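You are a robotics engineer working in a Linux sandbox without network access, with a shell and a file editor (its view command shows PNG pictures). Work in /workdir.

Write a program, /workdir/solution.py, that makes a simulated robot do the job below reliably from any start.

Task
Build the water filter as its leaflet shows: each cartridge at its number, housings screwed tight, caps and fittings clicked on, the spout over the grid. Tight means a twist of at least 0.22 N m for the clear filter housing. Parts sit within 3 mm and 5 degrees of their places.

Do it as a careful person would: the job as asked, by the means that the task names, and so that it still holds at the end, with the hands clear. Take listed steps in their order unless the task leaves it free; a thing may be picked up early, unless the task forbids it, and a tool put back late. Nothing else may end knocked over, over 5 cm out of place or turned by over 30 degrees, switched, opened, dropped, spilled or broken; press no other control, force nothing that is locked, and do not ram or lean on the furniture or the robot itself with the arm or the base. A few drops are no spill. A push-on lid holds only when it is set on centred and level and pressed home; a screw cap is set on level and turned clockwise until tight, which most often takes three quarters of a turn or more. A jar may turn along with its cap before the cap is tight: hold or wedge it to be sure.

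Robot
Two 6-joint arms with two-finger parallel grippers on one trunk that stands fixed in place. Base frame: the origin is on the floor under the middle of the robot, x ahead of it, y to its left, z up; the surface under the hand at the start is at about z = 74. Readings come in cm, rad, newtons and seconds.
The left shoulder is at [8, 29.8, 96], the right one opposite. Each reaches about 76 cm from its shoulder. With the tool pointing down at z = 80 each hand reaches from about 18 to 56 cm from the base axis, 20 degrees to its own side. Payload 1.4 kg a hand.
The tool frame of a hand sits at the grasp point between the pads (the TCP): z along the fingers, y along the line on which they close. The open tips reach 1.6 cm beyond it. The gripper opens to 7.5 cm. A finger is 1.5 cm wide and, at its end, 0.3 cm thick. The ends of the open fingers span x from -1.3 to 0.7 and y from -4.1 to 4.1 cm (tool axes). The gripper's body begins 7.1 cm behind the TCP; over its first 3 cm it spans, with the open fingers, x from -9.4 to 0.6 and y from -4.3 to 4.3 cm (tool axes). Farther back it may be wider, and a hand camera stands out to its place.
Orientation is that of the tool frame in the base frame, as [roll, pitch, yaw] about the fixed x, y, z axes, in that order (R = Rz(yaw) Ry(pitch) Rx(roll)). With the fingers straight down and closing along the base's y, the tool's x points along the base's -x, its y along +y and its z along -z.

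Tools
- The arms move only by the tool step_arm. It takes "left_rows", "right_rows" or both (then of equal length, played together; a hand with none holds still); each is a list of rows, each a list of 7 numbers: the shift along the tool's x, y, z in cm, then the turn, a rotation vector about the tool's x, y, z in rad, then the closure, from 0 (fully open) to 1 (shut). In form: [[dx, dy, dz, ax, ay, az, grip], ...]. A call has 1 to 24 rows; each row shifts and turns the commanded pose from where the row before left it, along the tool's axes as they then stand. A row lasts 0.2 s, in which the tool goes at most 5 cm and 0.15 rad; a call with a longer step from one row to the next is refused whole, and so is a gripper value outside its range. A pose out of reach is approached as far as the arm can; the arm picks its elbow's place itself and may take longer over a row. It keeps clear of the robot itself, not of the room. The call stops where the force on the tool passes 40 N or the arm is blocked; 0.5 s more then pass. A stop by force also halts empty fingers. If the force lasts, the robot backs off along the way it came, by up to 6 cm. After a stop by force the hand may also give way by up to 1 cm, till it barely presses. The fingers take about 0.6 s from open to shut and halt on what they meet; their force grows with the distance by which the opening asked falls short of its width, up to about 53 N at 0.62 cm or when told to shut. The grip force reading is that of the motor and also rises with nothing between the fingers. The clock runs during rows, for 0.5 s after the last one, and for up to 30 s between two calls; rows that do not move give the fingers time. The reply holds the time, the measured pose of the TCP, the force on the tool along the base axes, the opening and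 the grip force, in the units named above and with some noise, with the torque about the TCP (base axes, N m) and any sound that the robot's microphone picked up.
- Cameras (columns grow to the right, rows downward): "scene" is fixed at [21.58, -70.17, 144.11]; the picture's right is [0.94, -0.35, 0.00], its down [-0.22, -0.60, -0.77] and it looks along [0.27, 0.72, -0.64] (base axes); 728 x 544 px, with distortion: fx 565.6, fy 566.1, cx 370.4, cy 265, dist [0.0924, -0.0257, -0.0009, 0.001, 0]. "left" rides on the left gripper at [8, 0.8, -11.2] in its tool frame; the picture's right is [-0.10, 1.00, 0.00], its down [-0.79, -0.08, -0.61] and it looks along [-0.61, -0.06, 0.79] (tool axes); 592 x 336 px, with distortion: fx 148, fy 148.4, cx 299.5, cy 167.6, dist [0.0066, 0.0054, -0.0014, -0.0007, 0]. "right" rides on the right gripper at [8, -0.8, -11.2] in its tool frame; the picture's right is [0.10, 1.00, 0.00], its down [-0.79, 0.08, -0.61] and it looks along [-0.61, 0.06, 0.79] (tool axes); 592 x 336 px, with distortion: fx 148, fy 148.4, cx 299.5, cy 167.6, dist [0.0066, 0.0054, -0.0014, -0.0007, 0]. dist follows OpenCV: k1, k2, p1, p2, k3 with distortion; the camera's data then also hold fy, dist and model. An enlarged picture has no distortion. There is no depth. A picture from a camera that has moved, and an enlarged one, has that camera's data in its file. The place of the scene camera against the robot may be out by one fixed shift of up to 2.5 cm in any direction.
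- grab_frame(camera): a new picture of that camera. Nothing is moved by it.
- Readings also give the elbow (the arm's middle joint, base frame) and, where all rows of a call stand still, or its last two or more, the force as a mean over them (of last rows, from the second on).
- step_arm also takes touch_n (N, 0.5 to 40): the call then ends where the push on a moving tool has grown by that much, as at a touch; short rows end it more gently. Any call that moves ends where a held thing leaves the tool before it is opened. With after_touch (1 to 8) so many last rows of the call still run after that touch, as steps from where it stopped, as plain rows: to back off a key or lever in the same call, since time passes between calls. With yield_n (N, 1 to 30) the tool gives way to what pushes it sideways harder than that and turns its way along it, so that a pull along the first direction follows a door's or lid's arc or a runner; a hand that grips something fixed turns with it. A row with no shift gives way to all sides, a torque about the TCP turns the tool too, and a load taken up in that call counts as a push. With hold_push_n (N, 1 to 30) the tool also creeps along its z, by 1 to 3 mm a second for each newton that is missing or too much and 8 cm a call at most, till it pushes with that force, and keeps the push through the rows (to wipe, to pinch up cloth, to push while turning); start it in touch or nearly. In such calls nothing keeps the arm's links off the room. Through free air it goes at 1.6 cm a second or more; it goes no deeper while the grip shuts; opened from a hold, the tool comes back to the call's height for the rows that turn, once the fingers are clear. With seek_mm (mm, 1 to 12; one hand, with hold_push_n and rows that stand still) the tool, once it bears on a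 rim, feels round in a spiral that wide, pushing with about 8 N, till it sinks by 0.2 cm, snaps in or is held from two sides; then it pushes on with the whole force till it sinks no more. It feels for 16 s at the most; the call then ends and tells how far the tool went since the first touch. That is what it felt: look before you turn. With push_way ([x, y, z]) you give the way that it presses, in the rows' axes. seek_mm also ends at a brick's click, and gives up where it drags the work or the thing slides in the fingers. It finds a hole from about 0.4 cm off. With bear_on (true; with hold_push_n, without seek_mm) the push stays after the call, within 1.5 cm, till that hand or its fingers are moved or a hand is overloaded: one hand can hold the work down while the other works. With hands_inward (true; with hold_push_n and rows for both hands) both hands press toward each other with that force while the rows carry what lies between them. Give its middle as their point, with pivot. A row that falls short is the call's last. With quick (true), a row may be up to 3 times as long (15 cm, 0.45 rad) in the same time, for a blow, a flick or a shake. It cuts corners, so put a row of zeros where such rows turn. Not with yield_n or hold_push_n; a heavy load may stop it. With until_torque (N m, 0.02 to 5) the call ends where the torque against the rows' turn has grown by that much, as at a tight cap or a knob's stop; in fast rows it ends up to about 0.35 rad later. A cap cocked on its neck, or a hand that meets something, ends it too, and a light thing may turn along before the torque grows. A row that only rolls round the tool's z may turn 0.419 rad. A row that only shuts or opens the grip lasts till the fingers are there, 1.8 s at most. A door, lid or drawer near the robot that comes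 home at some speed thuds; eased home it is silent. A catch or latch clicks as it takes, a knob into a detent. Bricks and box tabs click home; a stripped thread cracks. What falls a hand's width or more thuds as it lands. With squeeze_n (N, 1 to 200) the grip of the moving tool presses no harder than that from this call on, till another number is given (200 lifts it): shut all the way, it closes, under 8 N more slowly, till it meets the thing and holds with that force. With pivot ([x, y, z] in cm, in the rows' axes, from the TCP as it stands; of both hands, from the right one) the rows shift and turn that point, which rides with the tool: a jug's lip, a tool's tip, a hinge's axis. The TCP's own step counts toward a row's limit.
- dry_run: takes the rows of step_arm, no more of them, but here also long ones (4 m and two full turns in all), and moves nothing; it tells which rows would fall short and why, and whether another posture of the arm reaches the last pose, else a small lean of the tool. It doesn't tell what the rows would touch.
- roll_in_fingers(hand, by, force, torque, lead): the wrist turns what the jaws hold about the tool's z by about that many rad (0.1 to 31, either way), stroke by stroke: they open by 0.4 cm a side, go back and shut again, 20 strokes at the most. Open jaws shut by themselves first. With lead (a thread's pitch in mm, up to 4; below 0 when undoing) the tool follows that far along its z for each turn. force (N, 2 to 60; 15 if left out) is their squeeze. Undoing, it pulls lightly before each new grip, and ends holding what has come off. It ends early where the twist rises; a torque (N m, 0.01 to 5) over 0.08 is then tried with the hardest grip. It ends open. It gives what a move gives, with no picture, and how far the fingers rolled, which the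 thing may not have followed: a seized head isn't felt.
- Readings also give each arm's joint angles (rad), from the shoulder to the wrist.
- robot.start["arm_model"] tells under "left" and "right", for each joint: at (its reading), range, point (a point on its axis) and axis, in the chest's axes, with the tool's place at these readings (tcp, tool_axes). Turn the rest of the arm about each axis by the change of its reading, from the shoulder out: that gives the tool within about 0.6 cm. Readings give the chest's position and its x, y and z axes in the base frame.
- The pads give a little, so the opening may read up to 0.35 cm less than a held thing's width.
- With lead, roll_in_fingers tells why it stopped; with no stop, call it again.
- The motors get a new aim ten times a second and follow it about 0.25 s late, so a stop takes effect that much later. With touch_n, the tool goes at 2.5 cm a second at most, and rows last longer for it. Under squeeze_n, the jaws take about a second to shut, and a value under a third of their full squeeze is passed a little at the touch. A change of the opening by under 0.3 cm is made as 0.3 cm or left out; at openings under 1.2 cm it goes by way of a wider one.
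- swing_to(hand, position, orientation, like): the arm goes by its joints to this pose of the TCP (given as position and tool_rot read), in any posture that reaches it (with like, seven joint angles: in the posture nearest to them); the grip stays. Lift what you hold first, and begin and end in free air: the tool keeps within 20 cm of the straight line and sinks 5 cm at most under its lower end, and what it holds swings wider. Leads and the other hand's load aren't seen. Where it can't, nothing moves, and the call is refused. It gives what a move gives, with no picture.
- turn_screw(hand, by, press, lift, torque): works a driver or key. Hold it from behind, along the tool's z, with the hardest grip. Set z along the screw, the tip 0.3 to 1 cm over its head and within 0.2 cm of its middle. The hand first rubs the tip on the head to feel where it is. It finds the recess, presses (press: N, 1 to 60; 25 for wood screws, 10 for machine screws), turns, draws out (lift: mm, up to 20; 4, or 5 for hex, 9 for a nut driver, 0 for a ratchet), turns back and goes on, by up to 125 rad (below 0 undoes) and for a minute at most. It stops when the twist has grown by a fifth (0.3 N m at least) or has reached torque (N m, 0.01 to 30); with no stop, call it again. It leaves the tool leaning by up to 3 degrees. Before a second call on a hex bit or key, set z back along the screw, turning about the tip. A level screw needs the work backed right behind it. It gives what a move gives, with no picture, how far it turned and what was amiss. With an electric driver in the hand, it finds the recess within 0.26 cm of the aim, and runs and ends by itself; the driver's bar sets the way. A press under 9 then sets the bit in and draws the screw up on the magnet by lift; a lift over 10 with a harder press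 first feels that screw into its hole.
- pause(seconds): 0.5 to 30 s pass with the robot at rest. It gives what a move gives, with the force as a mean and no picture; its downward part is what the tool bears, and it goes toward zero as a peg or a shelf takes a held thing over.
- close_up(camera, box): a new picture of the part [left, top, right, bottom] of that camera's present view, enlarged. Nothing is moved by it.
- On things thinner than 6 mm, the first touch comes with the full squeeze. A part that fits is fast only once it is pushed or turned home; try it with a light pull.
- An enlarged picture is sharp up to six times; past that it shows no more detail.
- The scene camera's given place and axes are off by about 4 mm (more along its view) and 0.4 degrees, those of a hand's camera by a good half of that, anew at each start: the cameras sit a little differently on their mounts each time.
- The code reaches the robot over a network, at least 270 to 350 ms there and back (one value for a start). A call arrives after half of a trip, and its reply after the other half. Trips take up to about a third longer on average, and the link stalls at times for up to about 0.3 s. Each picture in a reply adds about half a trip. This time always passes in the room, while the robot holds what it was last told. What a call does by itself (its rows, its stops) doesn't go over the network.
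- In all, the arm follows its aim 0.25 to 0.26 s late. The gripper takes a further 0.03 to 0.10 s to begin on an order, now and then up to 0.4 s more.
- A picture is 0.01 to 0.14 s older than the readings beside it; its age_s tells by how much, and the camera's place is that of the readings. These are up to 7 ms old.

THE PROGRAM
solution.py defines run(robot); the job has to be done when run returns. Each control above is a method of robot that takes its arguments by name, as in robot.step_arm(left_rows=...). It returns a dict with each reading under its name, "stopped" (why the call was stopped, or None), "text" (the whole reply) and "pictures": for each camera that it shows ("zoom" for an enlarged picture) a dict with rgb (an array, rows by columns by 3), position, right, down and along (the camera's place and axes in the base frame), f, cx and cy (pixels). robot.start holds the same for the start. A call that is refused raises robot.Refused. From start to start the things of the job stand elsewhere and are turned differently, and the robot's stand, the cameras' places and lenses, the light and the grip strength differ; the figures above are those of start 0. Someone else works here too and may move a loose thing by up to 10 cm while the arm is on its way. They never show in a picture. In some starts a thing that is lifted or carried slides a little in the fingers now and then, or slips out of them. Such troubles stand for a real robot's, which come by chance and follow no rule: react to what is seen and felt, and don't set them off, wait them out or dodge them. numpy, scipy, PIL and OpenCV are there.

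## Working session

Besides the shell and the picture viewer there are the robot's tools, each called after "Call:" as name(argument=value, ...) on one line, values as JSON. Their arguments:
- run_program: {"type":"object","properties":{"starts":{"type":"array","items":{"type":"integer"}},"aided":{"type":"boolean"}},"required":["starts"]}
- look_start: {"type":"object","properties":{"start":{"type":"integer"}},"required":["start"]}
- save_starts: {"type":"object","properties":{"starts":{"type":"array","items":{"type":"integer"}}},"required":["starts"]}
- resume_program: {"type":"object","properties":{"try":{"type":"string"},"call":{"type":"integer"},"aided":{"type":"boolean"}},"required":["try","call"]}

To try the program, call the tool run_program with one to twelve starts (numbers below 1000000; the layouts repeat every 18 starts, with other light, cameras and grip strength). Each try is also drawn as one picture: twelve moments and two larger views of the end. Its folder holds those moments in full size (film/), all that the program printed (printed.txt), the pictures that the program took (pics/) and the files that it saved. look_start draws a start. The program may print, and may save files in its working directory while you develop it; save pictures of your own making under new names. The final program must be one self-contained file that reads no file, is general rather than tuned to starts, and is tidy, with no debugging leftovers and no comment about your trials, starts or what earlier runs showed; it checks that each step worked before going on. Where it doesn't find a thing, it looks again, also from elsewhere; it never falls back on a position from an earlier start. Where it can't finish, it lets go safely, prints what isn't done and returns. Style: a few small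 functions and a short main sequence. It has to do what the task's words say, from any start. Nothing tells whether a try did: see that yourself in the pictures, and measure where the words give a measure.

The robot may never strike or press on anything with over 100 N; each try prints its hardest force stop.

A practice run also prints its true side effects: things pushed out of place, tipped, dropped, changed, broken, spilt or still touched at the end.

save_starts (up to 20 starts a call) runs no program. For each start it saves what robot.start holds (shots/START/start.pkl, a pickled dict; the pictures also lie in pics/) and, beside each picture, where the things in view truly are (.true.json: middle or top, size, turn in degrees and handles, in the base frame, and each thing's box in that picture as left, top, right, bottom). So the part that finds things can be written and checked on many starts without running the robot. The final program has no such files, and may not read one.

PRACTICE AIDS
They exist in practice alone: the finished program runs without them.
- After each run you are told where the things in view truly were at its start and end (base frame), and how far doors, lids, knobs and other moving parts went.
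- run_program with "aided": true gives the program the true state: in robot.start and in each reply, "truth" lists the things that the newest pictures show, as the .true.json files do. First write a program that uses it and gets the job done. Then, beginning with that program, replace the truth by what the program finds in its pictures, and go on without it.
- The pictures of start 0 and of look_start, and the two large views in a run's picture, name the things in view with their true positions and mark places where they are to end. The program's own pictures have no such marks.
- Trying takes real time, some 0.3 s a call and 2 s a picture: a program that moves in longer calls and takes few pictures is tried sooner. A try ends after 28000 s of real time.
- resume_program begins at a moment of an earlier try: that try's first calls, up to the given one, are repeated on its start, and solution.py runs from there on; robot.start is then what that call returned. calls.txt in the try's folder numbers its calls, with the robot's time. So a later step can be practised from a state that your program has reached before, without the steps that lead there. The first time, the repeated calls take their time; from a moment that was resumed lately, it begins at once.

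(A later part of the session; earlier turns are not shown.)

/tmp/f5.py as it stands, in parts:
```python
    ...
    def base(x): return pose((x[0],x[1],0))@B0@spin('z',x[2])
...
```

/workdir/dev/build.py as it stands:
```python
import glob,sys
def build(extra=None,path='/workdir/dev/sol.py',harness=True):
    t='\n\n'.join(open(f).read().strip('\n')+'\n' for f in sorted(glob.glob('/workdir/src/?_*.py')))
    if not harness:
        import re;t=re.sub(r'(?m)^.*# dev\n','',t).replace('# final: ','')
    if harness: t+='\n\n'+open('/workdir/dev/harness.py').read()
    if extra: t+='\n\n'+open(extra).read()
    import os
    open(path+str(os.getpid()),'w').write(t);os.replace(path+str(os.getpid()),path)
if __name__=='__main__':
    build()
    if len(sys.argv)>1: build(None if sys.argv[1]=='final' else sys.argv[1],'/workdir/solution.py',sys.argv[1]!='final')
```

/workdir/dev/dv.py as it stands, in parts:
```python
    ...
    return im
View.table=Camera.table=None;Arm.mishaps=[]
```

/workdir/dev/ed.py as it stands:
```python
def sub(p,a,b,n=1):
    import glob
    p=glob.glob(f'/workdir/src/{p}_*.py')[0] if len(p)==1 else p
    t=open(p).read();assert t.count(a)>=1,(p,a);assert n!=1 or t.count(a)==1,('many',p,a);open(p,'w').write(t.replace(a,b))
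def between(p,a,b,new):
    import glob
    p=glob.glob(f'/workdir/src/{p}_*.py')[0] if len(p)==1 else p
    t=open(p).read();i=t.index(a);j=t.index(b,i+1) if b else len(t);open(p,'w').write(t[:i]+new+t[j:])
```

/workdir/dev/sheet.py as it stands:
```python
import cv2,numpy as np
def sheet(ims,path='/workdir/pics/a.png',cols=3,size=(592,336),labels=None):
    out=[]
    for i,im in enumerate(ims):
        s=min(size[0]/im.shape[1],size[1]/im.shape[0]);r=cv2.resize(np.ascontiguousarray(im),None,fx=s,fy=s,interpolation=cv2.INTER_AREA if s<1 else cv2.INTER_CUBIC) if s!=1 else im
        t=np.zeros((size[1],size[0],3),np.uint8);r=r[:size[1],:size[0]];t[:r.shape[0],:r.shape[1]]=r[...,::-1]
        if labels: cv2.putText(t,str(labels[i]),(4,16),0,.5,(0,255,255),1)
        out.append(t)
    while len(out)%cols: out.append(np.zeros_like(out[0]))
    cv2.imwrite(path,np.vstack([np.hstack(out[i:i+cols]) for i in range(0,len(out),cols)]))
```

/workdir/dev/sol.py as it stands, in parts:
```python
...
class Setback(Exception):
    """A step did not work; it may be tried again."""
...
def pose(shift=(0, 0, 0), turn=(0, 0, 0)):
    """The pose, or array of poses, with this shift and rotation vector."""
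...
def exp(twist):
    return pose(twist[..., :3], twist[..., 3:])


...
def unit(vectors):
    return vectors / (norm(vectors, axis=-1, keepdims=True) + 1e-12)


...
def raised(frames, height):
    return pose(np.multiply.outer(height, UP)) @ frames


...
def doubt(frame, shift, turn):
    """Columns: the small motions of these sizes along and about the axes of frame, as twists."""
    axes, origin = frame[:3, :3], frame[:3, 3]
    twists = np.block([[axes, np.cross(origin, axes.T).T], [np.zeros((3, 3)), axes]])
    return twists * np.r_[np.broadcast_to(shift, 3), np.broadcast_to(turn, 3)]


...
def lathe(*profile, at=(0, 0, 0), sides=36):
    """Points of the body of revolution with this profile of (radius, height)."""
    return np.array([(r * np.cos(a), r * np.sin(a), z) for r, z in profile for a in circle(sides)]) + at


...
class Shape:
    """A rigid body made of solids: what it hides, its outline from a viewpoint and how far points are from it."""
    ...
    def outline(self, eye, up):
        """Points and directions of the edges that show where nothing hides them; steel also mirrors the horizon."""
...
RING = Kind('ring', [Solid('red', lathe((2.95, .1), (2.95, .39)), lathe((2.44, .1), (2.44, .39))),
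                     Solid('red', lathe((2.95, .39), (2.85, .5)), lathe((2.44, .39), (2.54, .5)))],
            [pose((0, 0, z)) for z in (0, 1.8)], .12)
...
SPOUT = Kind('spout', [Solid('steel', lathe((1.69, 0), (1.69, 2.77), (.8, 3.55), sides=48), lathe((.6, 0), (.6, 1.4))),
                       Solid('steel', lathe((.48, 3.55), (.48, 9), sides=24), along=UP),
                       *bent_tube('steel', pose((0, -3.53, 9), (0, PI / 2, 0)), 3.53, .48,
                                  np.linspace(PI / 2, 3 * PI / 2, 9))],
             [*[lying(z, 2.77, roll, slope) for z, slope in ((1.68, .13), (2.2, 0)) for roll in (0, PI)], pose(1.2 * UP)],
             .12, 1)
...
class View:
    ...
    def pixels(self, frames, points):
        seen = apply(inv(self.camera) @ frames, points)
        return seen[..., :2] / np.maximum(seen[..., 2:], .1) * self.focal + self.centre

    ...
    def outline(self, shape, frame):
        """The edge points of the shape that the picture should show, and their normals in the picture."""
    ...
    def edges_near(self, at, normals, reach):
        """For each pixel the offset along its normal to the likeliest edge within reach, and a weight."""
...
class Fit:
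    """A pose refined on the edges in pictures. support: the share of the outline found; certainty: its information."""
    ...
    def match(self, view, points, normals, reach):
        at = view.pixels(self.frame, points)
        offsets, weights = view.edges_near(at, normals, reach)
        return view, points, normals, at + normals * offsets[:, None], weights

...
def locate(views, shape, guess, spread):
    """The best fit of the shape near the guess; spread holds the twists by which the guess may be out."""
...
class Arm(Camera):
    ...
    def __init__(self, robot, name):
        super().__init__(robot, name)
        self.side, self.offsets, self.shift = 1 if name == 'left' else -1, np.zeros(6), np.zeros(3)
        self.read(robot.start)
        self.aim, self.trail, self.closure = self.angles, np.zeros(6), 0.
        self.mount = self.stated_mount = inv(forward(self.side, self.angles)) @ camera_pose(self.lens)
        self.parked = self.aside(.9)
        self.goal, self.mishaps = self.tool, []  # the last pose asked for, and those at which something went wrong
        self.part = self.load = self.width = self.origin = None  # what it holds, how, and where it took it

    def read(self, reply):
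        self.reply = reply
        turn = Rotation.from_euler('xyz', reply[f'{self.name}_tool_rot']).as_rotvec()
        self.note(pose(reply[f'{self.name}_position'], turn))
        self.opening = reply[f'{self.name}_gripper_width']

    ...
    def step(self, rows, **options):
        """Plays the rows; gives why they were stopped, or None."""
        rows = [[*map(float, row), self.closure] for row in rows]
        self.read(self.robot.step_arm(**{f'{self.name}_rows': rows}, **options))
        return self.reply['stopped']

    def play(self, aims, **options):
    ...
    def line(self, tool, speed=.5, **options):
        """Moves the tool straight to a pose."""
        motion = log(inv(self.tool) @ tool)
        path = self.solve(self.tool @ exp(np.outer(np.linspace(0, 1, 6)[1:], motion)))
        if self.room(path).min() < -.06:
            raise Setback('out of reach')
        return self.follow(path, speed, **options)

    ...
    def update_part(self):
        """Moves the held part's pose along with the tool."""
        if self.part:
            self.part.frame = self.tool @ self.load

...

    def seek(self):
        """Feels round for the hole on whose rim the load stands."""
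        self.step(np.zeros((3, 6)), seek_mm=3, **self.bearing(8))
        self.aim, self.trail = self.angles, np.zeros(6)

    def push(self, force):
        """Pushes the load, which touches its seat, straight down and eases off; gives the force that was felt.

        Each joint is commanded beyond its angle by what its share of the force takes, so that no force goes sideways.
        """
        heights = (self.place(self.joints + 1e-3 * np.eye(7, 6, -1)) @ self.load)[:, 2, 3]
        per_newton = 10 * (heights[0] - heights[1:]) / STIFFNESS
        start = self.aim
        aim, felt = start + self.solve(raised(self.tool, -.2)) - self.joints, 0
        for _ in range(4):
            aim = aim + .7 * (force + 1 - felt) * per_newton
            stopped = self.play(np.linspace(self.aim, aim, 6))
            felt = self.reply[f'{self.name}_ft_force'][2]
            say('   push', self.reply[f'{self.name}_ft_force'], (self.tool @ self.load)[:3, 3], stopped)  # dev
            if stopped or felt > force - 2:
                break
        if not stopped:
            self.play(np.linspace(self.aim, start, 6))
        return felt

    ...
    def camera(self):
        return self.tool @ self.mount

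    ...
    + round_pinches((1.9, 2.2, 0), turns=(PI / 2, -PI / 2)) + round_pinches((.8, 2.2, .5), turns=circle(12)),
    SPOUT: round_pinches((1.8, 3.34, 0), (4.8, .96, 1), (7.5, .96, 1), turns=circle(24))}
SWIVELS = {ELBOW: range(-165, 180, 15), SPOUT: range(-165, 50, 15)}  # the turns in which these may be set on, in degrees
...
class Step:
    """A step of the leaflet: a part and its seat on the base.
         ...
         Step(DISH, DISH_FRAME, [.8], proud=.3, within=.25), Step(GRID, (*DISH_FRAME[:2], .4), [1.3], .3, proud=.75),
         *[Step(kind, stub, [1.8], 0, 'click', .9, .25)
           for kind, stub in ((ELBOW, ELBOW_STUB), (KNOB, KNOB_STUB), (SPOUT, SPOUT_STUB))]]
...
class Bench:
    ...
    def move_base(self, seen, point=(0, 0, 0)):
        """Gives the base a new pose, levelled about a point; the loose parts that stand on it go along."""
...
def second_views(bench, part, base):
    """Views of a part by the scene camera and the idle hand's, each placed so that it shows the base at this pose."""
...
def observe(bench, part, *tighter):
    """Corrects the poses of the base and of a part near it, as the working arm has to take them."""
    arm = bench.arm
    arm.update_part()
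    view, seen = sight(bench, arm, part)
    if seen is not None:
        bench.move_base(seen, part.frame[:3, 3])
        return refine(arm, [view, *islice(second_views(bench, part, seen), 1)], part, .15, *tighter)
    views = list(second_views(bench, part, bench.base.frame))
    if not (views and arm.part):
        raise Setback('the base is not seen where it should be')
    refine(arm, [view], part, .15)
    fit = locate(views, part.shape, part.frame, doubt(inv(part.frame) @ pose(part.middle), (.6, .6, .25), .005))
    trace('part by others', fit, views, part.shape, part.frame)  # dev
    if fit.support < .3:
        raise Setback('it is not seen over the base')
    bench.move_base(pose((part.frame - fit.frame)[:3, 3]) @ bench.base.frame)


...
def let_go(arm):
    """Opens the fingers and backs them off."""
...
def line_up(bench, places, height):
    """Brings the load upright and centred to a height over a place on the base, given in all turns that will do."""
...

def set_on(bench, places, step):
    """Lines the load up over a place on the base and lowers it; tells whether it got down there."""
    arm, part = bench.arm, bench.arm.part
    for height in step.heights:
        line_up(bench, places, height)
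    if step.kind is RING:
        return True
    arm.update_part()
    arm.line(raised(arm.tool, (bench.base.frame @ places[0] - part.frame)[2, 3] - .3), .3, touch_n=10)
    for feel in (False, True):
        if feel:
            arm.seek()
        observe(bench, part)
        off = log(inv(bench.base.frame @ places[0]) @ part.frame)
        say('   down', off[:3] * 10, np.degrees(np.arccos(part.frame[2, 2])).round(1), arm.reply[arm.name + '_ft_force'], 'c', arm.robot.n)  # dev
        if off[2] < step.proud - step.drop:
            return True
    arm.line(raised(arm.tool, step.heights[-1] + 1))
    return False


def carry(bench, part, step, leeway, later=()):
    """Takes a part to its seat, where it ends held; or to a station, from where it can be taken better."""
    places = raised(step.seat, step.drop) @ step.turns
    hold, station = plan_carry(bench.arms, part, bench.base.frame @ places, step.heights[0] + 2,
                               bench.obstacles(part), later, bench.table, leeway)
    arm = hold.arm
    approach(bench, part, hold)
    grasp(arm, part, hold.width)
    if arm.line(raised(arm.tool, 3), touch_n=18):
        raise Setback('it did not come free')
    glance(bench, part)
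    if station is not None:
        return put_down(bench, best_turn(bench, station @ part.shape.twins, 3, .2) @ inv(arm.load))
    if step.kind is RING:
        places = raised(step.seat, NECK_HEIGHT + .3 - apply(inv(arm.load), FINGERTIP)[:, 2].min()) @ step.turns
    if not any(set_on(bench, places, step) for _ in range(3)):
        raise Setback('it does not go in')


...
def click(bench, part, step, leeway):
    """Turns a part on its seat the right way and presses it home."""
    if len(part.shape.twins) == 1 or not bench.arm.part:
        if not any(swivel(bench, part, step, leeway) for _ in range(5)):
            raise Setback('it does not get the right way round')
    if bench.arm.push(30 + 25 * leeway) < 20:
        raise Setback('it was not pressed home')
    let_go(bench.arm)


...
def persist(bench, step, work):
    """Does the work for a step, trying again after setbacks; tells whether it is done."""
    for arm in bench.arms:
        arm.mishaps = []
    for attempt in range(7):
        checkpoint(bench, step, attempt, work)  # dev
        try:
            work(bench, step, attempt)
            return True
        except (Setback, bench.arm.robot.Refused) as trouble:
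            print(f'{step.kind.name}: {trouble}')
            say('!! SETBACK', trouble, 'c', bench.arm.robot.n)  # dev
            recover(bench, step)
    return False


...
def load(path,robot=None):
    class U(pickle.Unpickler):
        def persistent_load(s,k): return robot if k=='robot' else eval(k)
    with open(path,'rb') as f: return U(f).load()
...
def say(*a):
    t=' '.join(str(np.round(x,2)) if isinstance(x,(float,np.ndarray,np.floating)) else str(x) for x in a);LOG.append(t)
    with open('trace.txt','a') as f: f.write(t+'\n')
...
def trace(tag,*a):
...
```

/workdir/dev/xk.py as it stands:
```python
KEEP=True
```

View /workdir/pics/a.png

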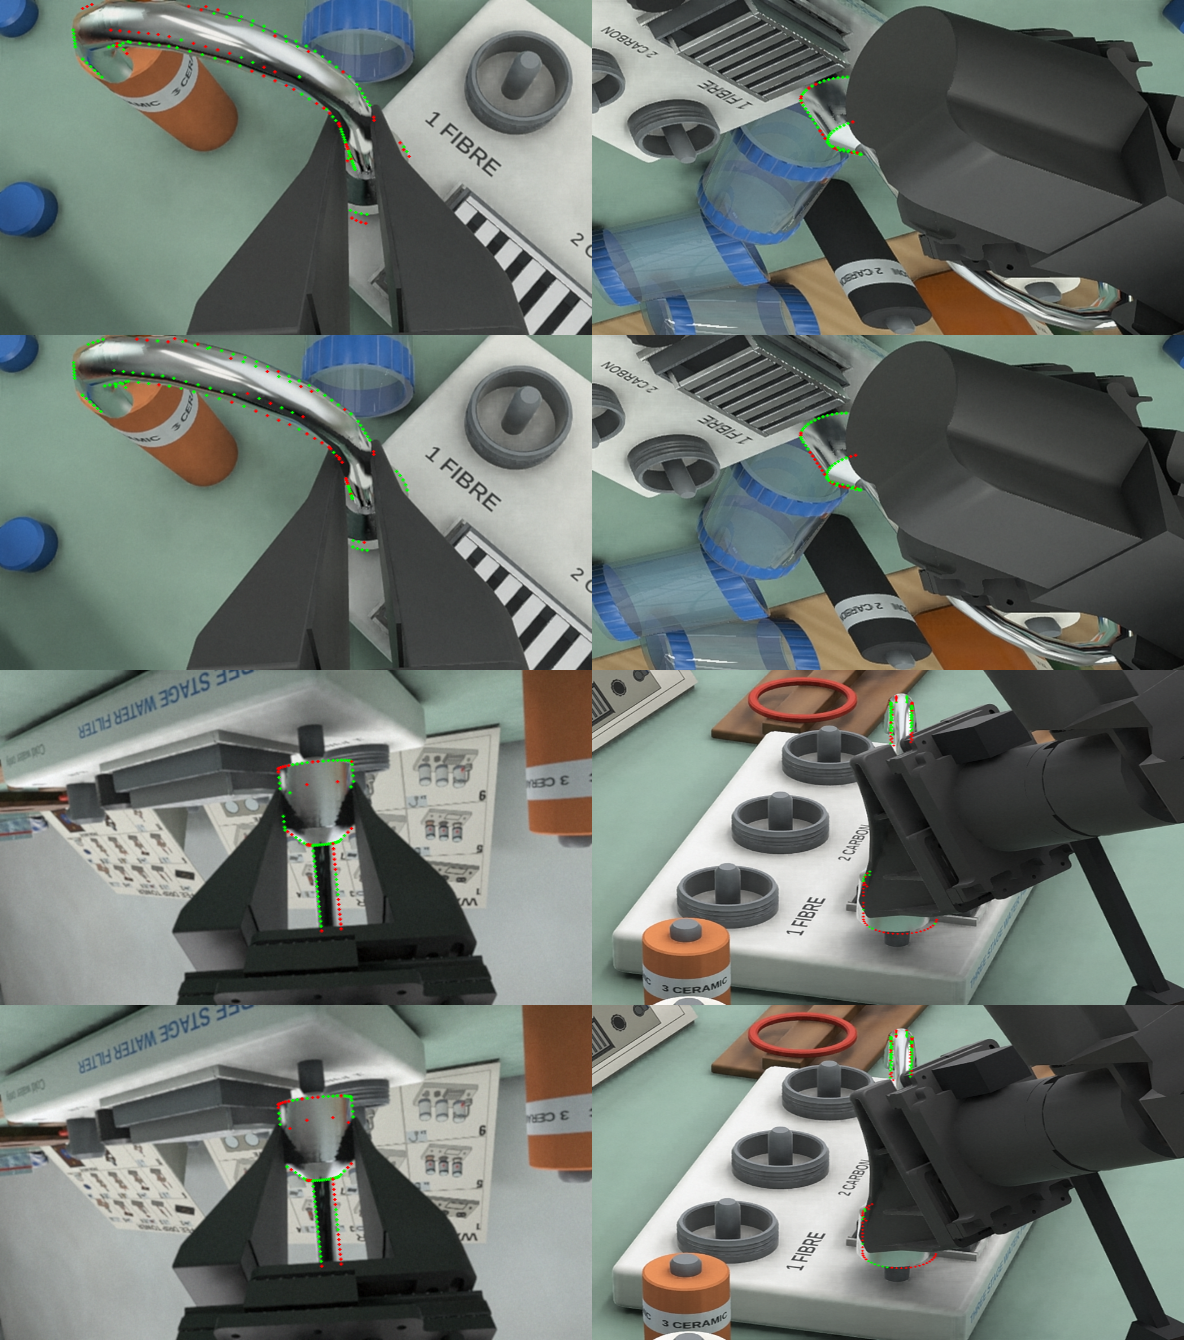

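```bash
cd /workdir/dev; cat > /tmp/v3.py <<'EOF'
exec(open('/workdir/dev/dv.py').read())
import glob,re
FOOT=Shape(*SPOUT.solids[:2])
for r in ('033_start0','033_start7','033_start9'):
    L=open(f'/workdir/runs/{r}/trace.txt').read().split('\n')
    for k,l in enumerate(L):
        m=re.match(r'  part\d/\d #(\d+) spout',l)
        if m and L[k+1].split()[0] in('off','down'):
            tag,vs,shape,guess,fr=load(f'/workdir/runs/{r}/fit{int(m[1]):03d}.pkl');out=[]
            sp=doubt(pose((0,0,1.5)),.3,.02)
            for V in (vs,vs[:1],vs[1:]):
                if not V: continue
                f=max((locate(V,FOOT,fr,sp) for _ in range(3)),key=lambda f:f.found*f.support);out.append(f'{f.support:.2f} {f.found:3.0f} {((f.frame-fr)[:3,3]*10).round(1)}')
            print(r[4:],m[1],L[k+1].split('[')[0],' | '.join(out),'rays',*[unit(fr[:3,3]-v.camera[:3,3]).round(1) for v in vs])
EOF
python /tmp/v3.py
```

```text
start0 133    off 2  0.66 131 [ 0.2  0.2 -0.4] | 0.62  41 [1.2 1.3 1.1] | 0.81 110 [ 0.1 -0.4  0.1] rays [ 0.2 -0.1 -1. ] [ 0.2  0.8 -0.6]
start0 138    off 0  0.68 129 [-0.1  0.   0. ] | 0.72  47 [ 0.2 -0.   0.4] | 0.75  93 [-0.4  0.1  0.2] rays [ 0.2 -0.1 -1. ] [ 0.2  0.8 -0.6]
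start0 143    off 0  0.70 140 [-0.2 -0.1  0.2] | 0.72  47 [-0.  -0.2 -0.2] | 0.72  96 [-0.5  0.2  0.2] rays [ 0.2 -0.1 -1. ] [ 0.2  0.8 -0.6]
start0 148    down  0.75 133 [-0.2  0.   0.2] | 0.74  48 [-0.  -0.1  0.4] | 0.79  89 [-0.4  0.1  0.3] rays [ 0.2 -0.1 -1. ] [ 0.2  0.8 -0.6]
start7 161    off 2  0.67  95 [-0.  -0.1  0.1] | 0.67  66 [0.3 0.1 0. ] | 0.77  29 [-0.1 -0.2  0.1] rays [ 0.8 -0.5 -0.2] [ 0.2 -0.8 -0.6]
start7 166    off 0  0.58  91 [ 2.6 -1.3 -1.1] | 0.68  73 [-0.9  0.5 -0.1] | 0.69  34 [2.  0.3 0.3] rays [ 0.9 -0.5 -0.2] [ 0.2 -0.8 -0.6]
start7 171    off 0  0.59  90 [ 2.6 -1.2  0.1] | 0.61  67 [ 0.1 -0.   0.1] | 0.63  31 [ 2.3 -0.   0.9] rays [ 0.9 -0.5 -0.1] [ 0.2 -0.8 -0.6]
start7 176    down  0.63  97 [ 0.2 -0.2  0.2] | 0.58  60 [-0.2  0.   0. ] | 0.64  31 [ 0.3 -0.1  0.2] rays [ 0.9 -0.5 -0.1] [ 0.2 -0.8 -0.6]
start7 181    down  0.68 141 [0.2 0.  0.1] | 0.70  91 [-1.1  0.6 -0.3] | 0.73  58 [0.2 0.1 0.1] rays [ 0.9 -0.5  0.1] [ 0.2 -0.8 -0.6]
start7 191    off 2  0.68 107 [0.2 0.1 0.1] | 0.63  63 [-0.7  0.1  0.1] | 0.81  48 [0.2 0.2 0.1] rays [ 0.9 -0.3 -0.2] [ 0.2 -0.8 -0.6]
start7 196    off 0  0.61  98 [ 0.1 -0.1  0.1] | 0.63  64 [-1.6  1.  -0.3] | 0.70  46 [0.1 0.  0.2] rays [ 1.  -0.2 -0.2] [ 0.2 -0.8 -0.6]
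start7 201    down  0.64 105 [-0.1 -0.   0. ] | 0.63  63 [ 0.   0.4 -0.2] | 0.81  54 [-0.2  0.   0.3] rays [ 1.  -0.2 -0.1] [ 0.2 -0.8 -0.6]
start9 151    off 2  0.71  87 [ 0.   0.2 -0.5] | 0.56  23 [ 0.1 -0.1  0. ] | 0.78  64 [-0.1 -0.  -0.4] rays [ 0.1  0.1 -1. ] [ 0.2  0.9 -0.5]
start9 156    off 0  0.74  60 [-0.   0.2 -0.2] | 0.54  27 [ 1.7 -2.4 -0.1] | 0.79  42 [-0.1  0.3 -0.2] rays [ 0.1  0.2 -1. ] [ 0.2  0.8 -0.5]
start9 161    off 0  0.64  58 [ 0.1  0.1 -0.3] | 0.55  27 [ 1.6 -2.5 -0.3] | 0.70  40 [-0.1  0.2 -0.3] rays [ 0.1  0.2 -1. ] [ 0.2  0.8 -0.5]
start9 166    down  0.67  45 [ 0.1  1.  -1. ] | 0.53  23 [ 1.9 -3.2 -0.3] | 0.69  36 [-0.2 -0.1 -0. ] rays [ 0.1  0.2 -1. ] [ 0.2  0.8 -0.5]
start9 171    down  0.71  31 [ 0.1 -0.1 -0.1] | 0.69   9 [-0.7  0.9  0.2] | 0.84  17 [ 0.1 -0.1 -0. ] rays [ 0.2  0.3 -0.9] [ 0.2  0.8 -0.5]
```

```bash
cd /workdir/dev; cat > /tmp/v4.py <<'EOF'
exec(open('/workdir/dev/dv.py').read())
import glob,re
def each(vs,shape,fr):
    out=[]
    for v in vs:
        P,n=v.outline(shape,fr)
        if len(P)<12: continue
        o,w=v.edges_near(v.pixels(fr,P),n,3);out.append((w*np.exp(-(o/1.5)**2)).mean())
    return np.array(out)
for r in sys.argv[1:]:
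    L=open(f'/workdir/runs/{r}/trace.txt').read().split('\n');t=time.process_time();n=0
    for k,l in enumerate(L):
        m=re.match(r'  part\d/\d #(\d+) (\w+)',l)
        if m and L[k+1].split()[0] in('off','down','swivel'):
            tag,vs,shape,guess,fr=load(f'/workdir/runs/{r}/fit{int(m[1]):03d}.pkl')
            if len(vs)<2: continue
            tool=vs[0].blockers[2].frame;sp=doubt(inv(guess)@tool,.15,.05);n+=1
            F=[Fit(vs,shape,fr,guess,sp,(3,))]+[Fit(vs,shape,locate([v],shape,guess,sp*c).frame,guess,sp) for v in vs for c in (1,2)]
            a=max(F,key=lambda f:f.found*f.support);b=max(F,key=lambda f:each(vs,shape,f.frame).prod())
            if max(norm((f.frame-fr)[:3,3]) for f in(a,b))>.08: print(r[4:],m[1],m[2],L[k+1].split('[')[0][:8].strip(),*[f'| {f.support:.2f} {f.found:3.0f} {each(vs,shape,f.frame).round(2)} {((f.frame-fr)[:3,3]*10).round(1)}' for f in (F[0],a,b)])
    print(r,n,(time.process_time()-t)/n)
EOF
python /tmp/v4.py 033_start0 033_start7 > /tmp/o1 & python /tmp/v4.py 033_start9 030_start4; wait; cat /tmp/o1
```

```text
start9 126 knob off 2 | 0.54  39 [0.36 0.65] [-0.5 -1.2  1.4] | 0.52  42 [0.25 0.77] [-1.2 -2.7  2.2] | 0.54  39 [0.36 0.65] [-0.5 -1.2  1.4]
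start9 156 spout off 0 | 0.63 123 [0.59 0.76] [-0.  -0.1  0.1] | 0.63 126 [0.58 0.77] [ 0.5  1.1 -0.1] | 0.63 126 [0.58 0.77] [ 0.5  1.1 -0.1]
start9 161 spout off 0 | 0.61 122 [0.58 0.68] [-0.  -0.1  0. ] | 0.63 128 [0.61 0.72] [ 0.7  1.7 -0.5] | 0.63 128 [0.61 0.72] [ 0.7  1.7 -0.5]
033_start9 24 1.07694636025
start0 34 grid off 2 | 0.55 490 [0.56 0.53] [-0.  0.  0.] | 0.55 494 [0.57 0.5 ] [ 0.1 -0.9 -0. ] | 0.54 493 [0.53 0.56] [ 0.2 -1.4  0.2]
start0 90 elbow swive | 0.48  63 [0.49 0.35] [-0.5 -0.3  0.6] | 0.52  66 [0.7 0.2] [-2.6 -1.6  1.8] | 0.48  54 [0.33 0.73] [-0.1 -0.5  2.9]
start0 95 elbow swive | 0.46  50 [0.49 0.28] [-0. -0.  0.] | 0.48  53 [0.46 0.59] [0.1 1.6 1.3] | 0.48  53 [0.46 0.59] [0.1 1.6 1.3]
033_start0 22 1.1301492869545453
start7 107 elbow swive | 0.65  57 [0.53 0.7 ] [ 0.6  0.1 -0. ] | 0.65  57 [0.53 0.7 ] [ 0.6  0.1 -0. ] | 0.64  56 [0.56 0.68] [0.9 0.1 0. ]
start7 166 spout off 0 | 0.53 127 [0.63 0.46] [-0.2  0.1 -0. ] | 0.53 129 [0.54 0.54] [ 1.6 -1.   0.3] | 0.53 127 [0.63 0.46] [-0.2  0.1 -0. ]
start7 176 spout down | 0.57 139 [0.58 0.56] [ 0.1 -0.   0. ] | 0.59 149 [0.62 0.59] [-1.1  0.  -0.3] | 0.59 149 [0.62 0.59] [-1.1  0.  -0.3]
033_start7 29 1.1428122595517238Traceback (most recent call last):
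  File "/tmp/v4.py", line 21, in <module>
    print(r,n,(time.process_time()-t)/n)
              ~~~~~~~~~~~~~~~~~~~~~~~^~
ZeroDivisionError: float division by zero
```

```bash
cd /workdir/dev; cat > /tmp/e5.py <<'EOF'
exec(open('/workdir/dev/ed.py').read())
between('k','def set_on(','def carry(','''def lower(bench, place, height, within):
    """Lowers the load to a height over a place on the base; tells whether it got within so much of that."""
    arm, part = bench.arm, bench.arm.part
    arm.update_part()
    arm.line(raised(arm.tool, (bench.base.frame @ place - part.frame)[2, 3] + height), .3, touch_n=10)
    observe(bench, part)
    say('   down', height, (part.frame - bench.base.frame @ place)[:3, 3] * 10, np.degrees(np.arccos(part.frame[2, 2])).round(1), arm.reply[arm.name + '_ft_force'], 'c', arm.robot.n)  # dev
    return (part.frame - bench.base.frame @ place)[2, 3] < height + within


def set_on(bench, places, step):
    """Lines the load up over a place on the base and lowers it; where it lands on a rim, tries again, also beside."""
    *first, last = step.heights
    for height in first:
        line_up(bench, places, height)
    for shift in pose([(0, 0, 0)] * 2 + list(lathe((.3, 0), sides=5))):
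        line_up(bench, shift @ places, last)
        if step.kind is RING:
            return
        entered = last < 1.5 or lower(bench, places[0], last - 1, .35)
        if entered and lower(bench, places[0], -.3, step.proud - step.drop + .3):
            return
        bench.arm.line(raised(bench.arm.tool, last + 1))
    raise Setback('it does not go in')


''')
sub('k',"""    if not any(set_on(bench, places, step) for _ in range(3)):
        raise Setback('it does not go in')
""","""    set_on(bench, places, step)
""")
sub('k',"""    if bench.arm.push(30 + 25 * leeway) < 20:
        raise Setback('it was not pressed home')
    let_go(bench.arm)
""","""    force = bench.arm.push(30 + 25 * leeway)
    let_go(bench.arm)
    if not (any(arm.snapped for arm in bench.arms) or (leeway > .15 and force > 24)):
        raise Setback('it has not clicked')
""")
between('e','    def seek(self):','    def push(','')
sub('e',"if stopped or felt > force - 2:","if stopped or felt > force - 2 or 'snap' in self.reply['text']:")
sub('e','''"""Pushes the load, which touches its seat, straight down and eases off; gives the force that was felt.''','''"""Pushes the load straight down into its seat until it snaps, and eases off; gives the force that was felt.''')
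sub('e',"""        self.read(self.robot.step_arm(**{f'{self.name}_rows': rows}, **options))
""","""        self.read(self.robot.step_arm(**{f'{self.name}_rows': rows}, **options))
        self.snapped |= 'snap' in self.reply['text']
""")
sub('e',"""        self.part = self.load =""","""        self.snapped = False  # whether a snap has been heard in this step
        self.part = self.load =""")
sub('l',"        arm.mishaps = []\n","        arm.mishaps, arm.snapped = [], False\n")
sub('j',"*islice(second_views(bench, part, seen), 1)], part, .15, *tighter)","*islice(others, 1 + (part.shape is SPOUT))], part, .15, *tighter)")
sub('j',"        bench.move_base(seen, part.frame[:3, 3])\n","        bench.move_base(seen, part.frame[:3, 3])\n        others = second_views(bench, part, seen)\n")
sub('i',"Step(kind, stub, [1.8], 0, 'click', .9, .25)","Step(kind, stub, [1.6], .2, 'click', .9, .25)")
sub('i',"(4.8, .96, 1), (7.5, .96, 1), turns","(4.8, .96, 1), (7.5, .96, 1.8), turns")
EOF
python /tmp/e5.py; sed -i 's/Arm.mishaps=\[\]/Arm.mishaps=[];Arm.snapped=False/' dv.py; python build.py xk.py
```

```text
(no output)
```

Call:
run_program(starts=[21,28,34])

```text
start 21: the program ran to its end; ended at 641 s after 290 calls; force stops 0; side effects: none; picture: runs/034_start21/film.png
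truly, at the start (base frame, cm): red seal ring middle [47.0, -7.9, 76.0], turned -90.0 degrees; white filter cartridge middle [33.4, 41.5, 79.1], turned 36.0 degrees; red seal ring middle [47.0, -16.3, 76.0], turned -90.0 degrees; black filter cartridge middle [32.2, 48.3, 79.1], turned 141.0 degrees; red seal ring middle [47.0, -24.7, 76.0], turned -90.0 degrees; orange filter cartridge middle [33.9, 30.1, 79.1], turned 49.0 degrees; grey drip dish middle [21.3, -13.7, 74.8], turned -64.0 degrees; steel drip grid middle [28.8, -27.0, 75.1], turned -17.0 degrees; blue end cap middle [24.1, 31.0, 74.7], turned 81.0 degrees; clear filter housing middle [48.6, 31.2, 76.9], turned 47.0 degrees; blue end cap middle [22.1, 37.5, 74.7], turned 76.0 degrees; clear filter housing middle [51.1, 39.7, 79.8], turned -103.0 degrees; blue end cap middle [18.0, 44.3, 74.7], turned -35.0 degrees; clear filter housing middle [48.6, 50.2, 76.9], turned -27.0 degrees; curved spout middle [36.8, -4.8, 75.4], turned 69.0 degrees; black flow knob middle [51.5, 1.2, 75.2], turned 87.0 degrees
truly, at the end (base frame, cm): red seal ring middle [42.6, 20.6, 77.6], turned -37.0 degrees; white filter cartridge middle [33.4, 41.5, 79.1], turned 36.0 degrees; red seal ring middle [42.7, 11.9, 77.6], turned -103.0 degrees; black filter cartridge middle [32.2, 48.3, 79.1], turned 141.0 degrees; red seal ring middle [42.8, 3.0, 78.3], turned -55.0 degrees; orange filter cartridge middle [33.9, 30.1, 79.1], turned 49.0 degrees; grey drip dish middle [21.3, -13.7, 74.8], turned -64.0 degrees; steel drip grid middle [28.8, -27.0, 75.1], turned -17.0 degrees; blue end cap middle [24.1, 31.0, 74.7], turned 81.0 degrees; clear filter housing middle [48.6, 31.2, 76.9], turned 47.0 degrees; blue end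 cap middle [22.1, 37.5, 74.7], turned 76.0 degrees; clear filter housing middle [51.1, 39.7, 79.8], turned -103.0 degrees; blue end cap middle [18.0, 44.3, 74.7], turned -35.0 degrees; clear filter housing middle [48.6, 50.2, 76.9], turned -27.0 degrees; curved spout middle [36.8, -4.8, 75.4], turned 69.0 degrees; black flow knob middle [51.5, 1.2, 75.2], turned 87.0 degrees
ring: it does not sit right
ring: the fingers did not close on it
ring: it does not sit right
ring: it does not sit right

start 28: the program ran to its end; ended at 3883 s after 1389 calls; force stops 0; side effects: none; picture: runs/034_start28/film.png
truly, at the start (base frame, cm): red seal ring middle [53.8, -13.2, 76.0], turned -87.0 degrees; white filter cartridge middle [38.2, 37.2, 79.1], turned 152.0 degrees; red seal ring middle [48.9, -20.8, 75.9], turned -119.0 degrees; black filter cartridge middle [37.8, 43.9, 79.1], turned 145.0 degrees; red seal ring middle [54.7, -30.0, 76.0], turned -87.0 degrees; orange filter cartridge middle [41.9, 27.9, 79.1], turned -158.0 degrees; grey drip dish middle [28.4, -17.2, 74.8], turned 58.0 degrees; steel drip grid middle [36.0, -31.2, 75.1], turned 29.0 degrees; blue end cap middle [30.8, 25.0, 74.7], turned -137.0 degrees; clear filter housing middle [49.6, 29.0, 76.9], turned 52.0 degrees; blue end cap middle [31.9, 33.7, 74.7], turned 4.0 degrees; clear filter housing middle [65.3, 33.5, 76.9], turned -21.0 degrees; blue end cap middle [31.0, 39.9, 74.7], turned -66.0 degrees; clear filter housing middle [50.9, 42.1, 79.8], turned -100.0 degrees; curved spout middle [45.7, -21.8, 75.5], turned 101.0 degrees; black flow knob middle [45.6, -28.4, 75.2], turned -91.0 degrees
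truly, at the end (base frame, cm): red seal ring middle [49.9, 15.6, 77.6], turned -141.0 degrees; white filter cartridge middle [49.9, 15.6, 82.5], turned 121.0 degrees; red seal ring middle [48.8, 6.9, 77.6], turned -176.0 degrees; black filter cartridge middle [48.9, 6.8, 82.5], turned 60.0 degrees; red seal ring middle [47.9, -1.9, 77.6], turned -42.0 degrees; orange filter cartridge middle [47.9, -1.8, 82.5], turned 164.0 degrees; grey drip dish middle [40.8, 10.9, 78.2], turned -96.0 degrees; steel drip grid middle [40.9, 10.8, 78.9], turned 84.0 degrees; blue end cap middle [49.9, 15.6, 87.6], turned -158.0 degrees; clear filter housing middle [49.9, 15.6, 83.7], turned -76.0 degrees; blue end cap middle [48.9, 6.8, 87.6], turned 149.0 degrees; clear filter housing middle [48.9, 6.8, 83.7], turned 44.0 degrees; blue end cap middle [47.9, -1.8, 87.6], turned -145.0 degrees; clear filter housing middle [47.9, -1.9, 83.7], turned 9.0 degrees; curved spout middle [41.2, 15.1, 84.0], turned -96.0 degrees; black flow knob middle [39.7, 2.6, 78.6], turned 40.0 degrees
ring: there is no way to hold it
ring: there is no way to hold it
ring: there is no way to hold it
ring: there is no way to hold it
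ring: it does not sit right
spout: it is not seen where it should be
The water filter is built.

start 34: the program ran to its end; ended at 652 s after 278 calls; force stops 5, the hardest at 51 N; side effects: none; picture: runs/034_start34/film.png
truly, at the start (base frame, cm): red seal ring middle [64.5, -12.5, 76.0], turned -101.0 degrees; white filter cartridge middle [39.2, 21.0, 79.1], turned -74.0 degrees; red seal ring middle [62.9, -20.7, 76.0], turned -101.0 degrees; black filter cartridge middle [44.8, 43.1, 79.1], turned 150.0 degrees; red seal ring middle [61.3, -29.0, 76.0], turned -101.0 degrees; orange filter cartridge middle [49.5, 25.7, 79.1], turned 157.0 degrees; grey drip dish middle [37.7, -11.2, 74.8], turned -39.0 degrees; steel drip grid middle [36.8, -30.4, 75.1], turned 52.0 degrees; blue end cap middle [33.8, 13.6, 74.7], turned -26.0 degrees; clear filter housing middle [62.7, 25.9, 76.9], turned -175.0 degrees; blue end cap middle [35.6, 27.3, 74.7], turned 52.0 degrees; clear filter housing middle [61.5, 34.5, 79.8], turned -90.0 degrees; blue end cap middle [42.1, 32.4, 74.7], turned -58.0 degrees; clear filter housing middle [58.1, 45.0, 76.9], turned -32.0 degrees; curved spout middle [47.2, -21.2, 75.2], turned -11.0 degrees; black flow knob middle [49.9, -32.2, 75.2], turned -105.0 degrees
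truly, at the end (base frame, cm): red seal ring middle [57.2, 15.4, 77.6], turned -110.0 degrees; white filter cartridge middle [39.2, 21.0, 79.1], turned -74.0 degrees; red seal ring middle [57.5, 7.0, 78.7], turned -118.0 degrees; black filter cartridge middle [44.8, 43.1, 79.1], turned 150.0 degrees; red seal ring middle [61.3, -29.0, 76.0], turned -101.0 degrees; orange filter cartridge middle [49.5, 25.7, 79.1], turned 157.0 degrees; grey drip dish middle [37.7, -11.2, 74.8], turned -39.0 degrees; steel drip grid middle [36.8, -30.4, 75.1], turned 52.0 degrees; blue end cap middle [33.8, 13.6, 74.7], turned -26.0 degrees; clear filter housing middle [61.5, 26.2, 76.9], turned 125.0 degrees; blue end cap middle [35.6, 27.3, 74.7], turned 52.0 degrees; clear filter housing middle [61.3, 34.4, 79.8], turned -95.0 degrees; blue end cap middle [42.1, 32.4, 74.7], turned -58.0 degrees; clear filter housing middle [58.1, 45.0, 76.9], turned -32.0 degrees; curved spout middle [47.2, -21.2, 75.2], turned -11.0 degrees; black flow knob middle [49.9, -32.2, 75.2], turned -105.0 degrees
housing: the arm did not get there
housing: the arm did not get there
housing: the arm did not get there
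ring: there is no way to hold it
ring: there is no way to hold it
ring: it is not seen where it should be
ring: there is no way to hold it
ring: there is no way to hold it
ring: it does not sit right
ring: it is not seen where it should be
```

```bash
cd /workdir/runs; cat > ../dev/tr.sh <<'EOF'
grep -E "^==|SETBACK|plan|turn|swivel|push|misfit|down|grasp| at |room|tamp|stock.* 0\.[0-3]" /workdir/runs/$1/trace.txt | cut -c1-${2:-120}
EOF
bash ../dev/tr.sh 034_start21; echo ======; bash ../dev/tr.sh 034_start34; grep -v "None |" 034_start34/calls.log | cut -c1-230
```

```text
  stock housing [51. 30. 77.] up 0.0 0.5 0.53
  stock spout [37. -6. 75.] up 0.01 0.58 0.57
  room elbow 2.79 inf
  plan left 12.81 2.97 station lean 21.0 19.0 w 3.05
   at [ 0.05 -1.12 -0.48] 
   grasp 3.02 3.05
== 0 ring 0 c 93 t 238.1
  plan left 4.13 2.42  lean 22.0 21.0 w 0.5
   at [ 0.01  1.48 -0.13] 
   grasp 0.5 0.5
  misfit [0.4  0.51 0.18 0.  ]
  misfit [0.41 0.51 0.15 0.  ]
== 1 ring 0 c 126 t 307.8
  plan right 4.24 2.0  lean 20.0 21.0 w 0.5
   at [1.43 0.44 0.75] 
   grasp 0.5 0.5
  misfit [0.32 0.5  0.59 0.  ]
  misfit [0.28 0.54 0.73 0.  ]
== 2 ring 0 c 159 t 371.2
  plan right 3.83 2.13  lean 7.0 7.0 w 0.5
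   at [0.37 0.66 0.56] 
   grasp 0.47 0.5
  misfit [ 0.58 19.02 18.99  0.  ]
  misfit [ 0.58 19.04 18.8   0.  ]
!! SETBACK it does not sit right c 197
== 2 ring 1 c 203 t 456.4
  plan left 7.05 5.44  lean 26.0 7.0 w 0.5
   at [ 1.35 -1.57 -0.74] 
   grasp 0.0 0.5
!! SETBACK the fingers did not close on it c 210
== 2 ring 2 c 216 t 490.1
  plan left 5.99 4.06  lean 30.0 14.0 w 0.5
   at [ 1.58 -0.29  0.02] 
   grasp 0.86 0.5
  misfit [ 0.34 13.7  11.12  0.  ]
   tamp [-5.91 -0.34  0.3 ] [-10.7, 9.3, 18.1] 0.18
  misfit [ 0.41 12.62  9.81  0.  ]
!! SETBACK it does not sit right c 263
== 2 ring 3 c 269 t 595.2
   tamp [ 1.88  0.82 -2.42] [-5.5, 7.5, 24.1] 0.01
  misfit [ 0.43 11.64  9.07  0.  ]
!! SETBACK it does not sit right c 284
== 2 ring 4 c 290 t 639.9
======
  stock elbow [38.  7. 75.] up 0.07 0.6 0.65
  room housing 3.45 inf
  plan left 13.87 3.31 station lean 36.0 36.0 w 5.6
   at [-3.78 -0.2  -1.64] 
   grasp 5.67 5.6
!! SETBACK the arm did not get there c 88
== 9 housing 1 c 92 t 241.0
  room housing 3.37 inf
!! SETBACK the arm did not get there c 93
== 9 housing 2 c 99 t 253.4
  room housing 4.87 inf
  plan left 17.98 6.28 station lean 36.0 36.0 w 5.76
!! SETBACK the arm did not get there c 107
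== 9 housing 3 c 113 t 309.1
  room housing 5.5 7.01
  room housing 3.33 4.01
  room housing 3.33 4.01
== 0 ring 0 c 113 t 309.1
  plan right 9.37 5.53  lean 49.0 49.0 w 0.5
   at [-1.58 -0.64  0.89] 
   grasp 0.59 0.5
  misfit [ 0.18 15.88 15.47  0.  ]
!! SETBACK there is no way to hold it c 147
== 0 ring 1 c 153 t 393.1
!! SETBACK there is no way to hold it c 153
== 0 ring 2 c 158 t 400.7
   tamp [-5.35  1.07  0.24] [-3.4, -3.3, 7.0] 0.57
!! SETBACK it is not seen where it should be c 174
== 0 ring 3 c 180 t 444.7
   tamp [ 0.47  0.33 -1.59] [-6.4, 2.3, 13.4] 0.0
  misfit [0.67 0.21 0.19 0.  ]
== 1 ring 0 c 200 t 482.6
  plan right 5.71 3.02  lean 42.0 42.0 w 0.5
   at [-0.94 -0.29 -0.76] 
   grasp 0.56 0.5
  misfit [ 1.29 15.59 19.8   0.  ]
!! SETBACK there is no way to hold it c 234
== 1 ring 1 c 240 t 569.9
!! SETBACK there is no way to hold it c 240
== 1 ring 2 c 245 t 577.7
   tamp [-4.16 -0.01  0.28] [-5.7, -4.1, 9.4] 0.0
  misfit [2.61 4.23 1.37 0.  ]
!! SETBACK it does not sit right c 260
== 1 ring 3 c 266 t 622.3
!! SETBACK it is not seen where it should be c 272
== 1 ring 4 c 278 t 650.7
88 229.1 step_arm left rows 19 {} p [59.82, 26.98, 90.85] F [-4.0, -0.1, -3.1] w 5.67 stopped in row 9 (left hand): the force on the tool passed its limit at 40 N (the readings are from after the stop); the commanded pose is now t
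89 234.7 step_arm left rows 20 {} p [64.29, 26.18, 79.78] F [-0.2, -0.7, -2.5] w 5.67 stopped in row 20 (left hand): the force on the tool passed its limit at 40 N (the readings are from after the stop); the commanded pose is now 
92 241.0 step_arm left rows 17 {} p [60.02, 26.09, 96.32] F [-28.6, 7.1, -16.2] w 6.97 stopped in row 9 (left hand): the force on the tool passed its limit at 51 N (the readings are from after the stop); the commanded pose is now 
93 243.2 step_arm left rows 6 {} p [59.16, 21.23, 92.86] F [3.6, -1.1, 1.2] w 6.97 stopped in row 6 (left hand): the force on the tool passed its limit at 40 N (the readings are from after the stop); the commanded pose is now the 
95 245.9 step_arm left rows 4 {'touch_n': 18} p [59.02, 21.07, 91.37] F [-15.3, 5.3, -7.9] w 7.47 stopped in row 2 (left hand): the force on the tool changed by as much as was asked; the commanded pose now lies on the row's line, 
107 297.6 step_arm left rows 18 {} p [60.11, 25.52, 85.27] F [-7.5, 1.9, -4.9] w 7.07 stopped in row 11 (left hand): the force on the tool passed its limit at 40 N (the readings are from after the stop); the commanded pose is now 
109 301.3 step_arm left rows 4 {'touch_n': 18} p [58.9, 24.92, 87.3] F [-5.3, 1.8, -3.2] w 7.47 stopped in row 4 (left hand): the force on the tool changed by as much as was asked; the commanded pose now lies on the row's line, as
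```

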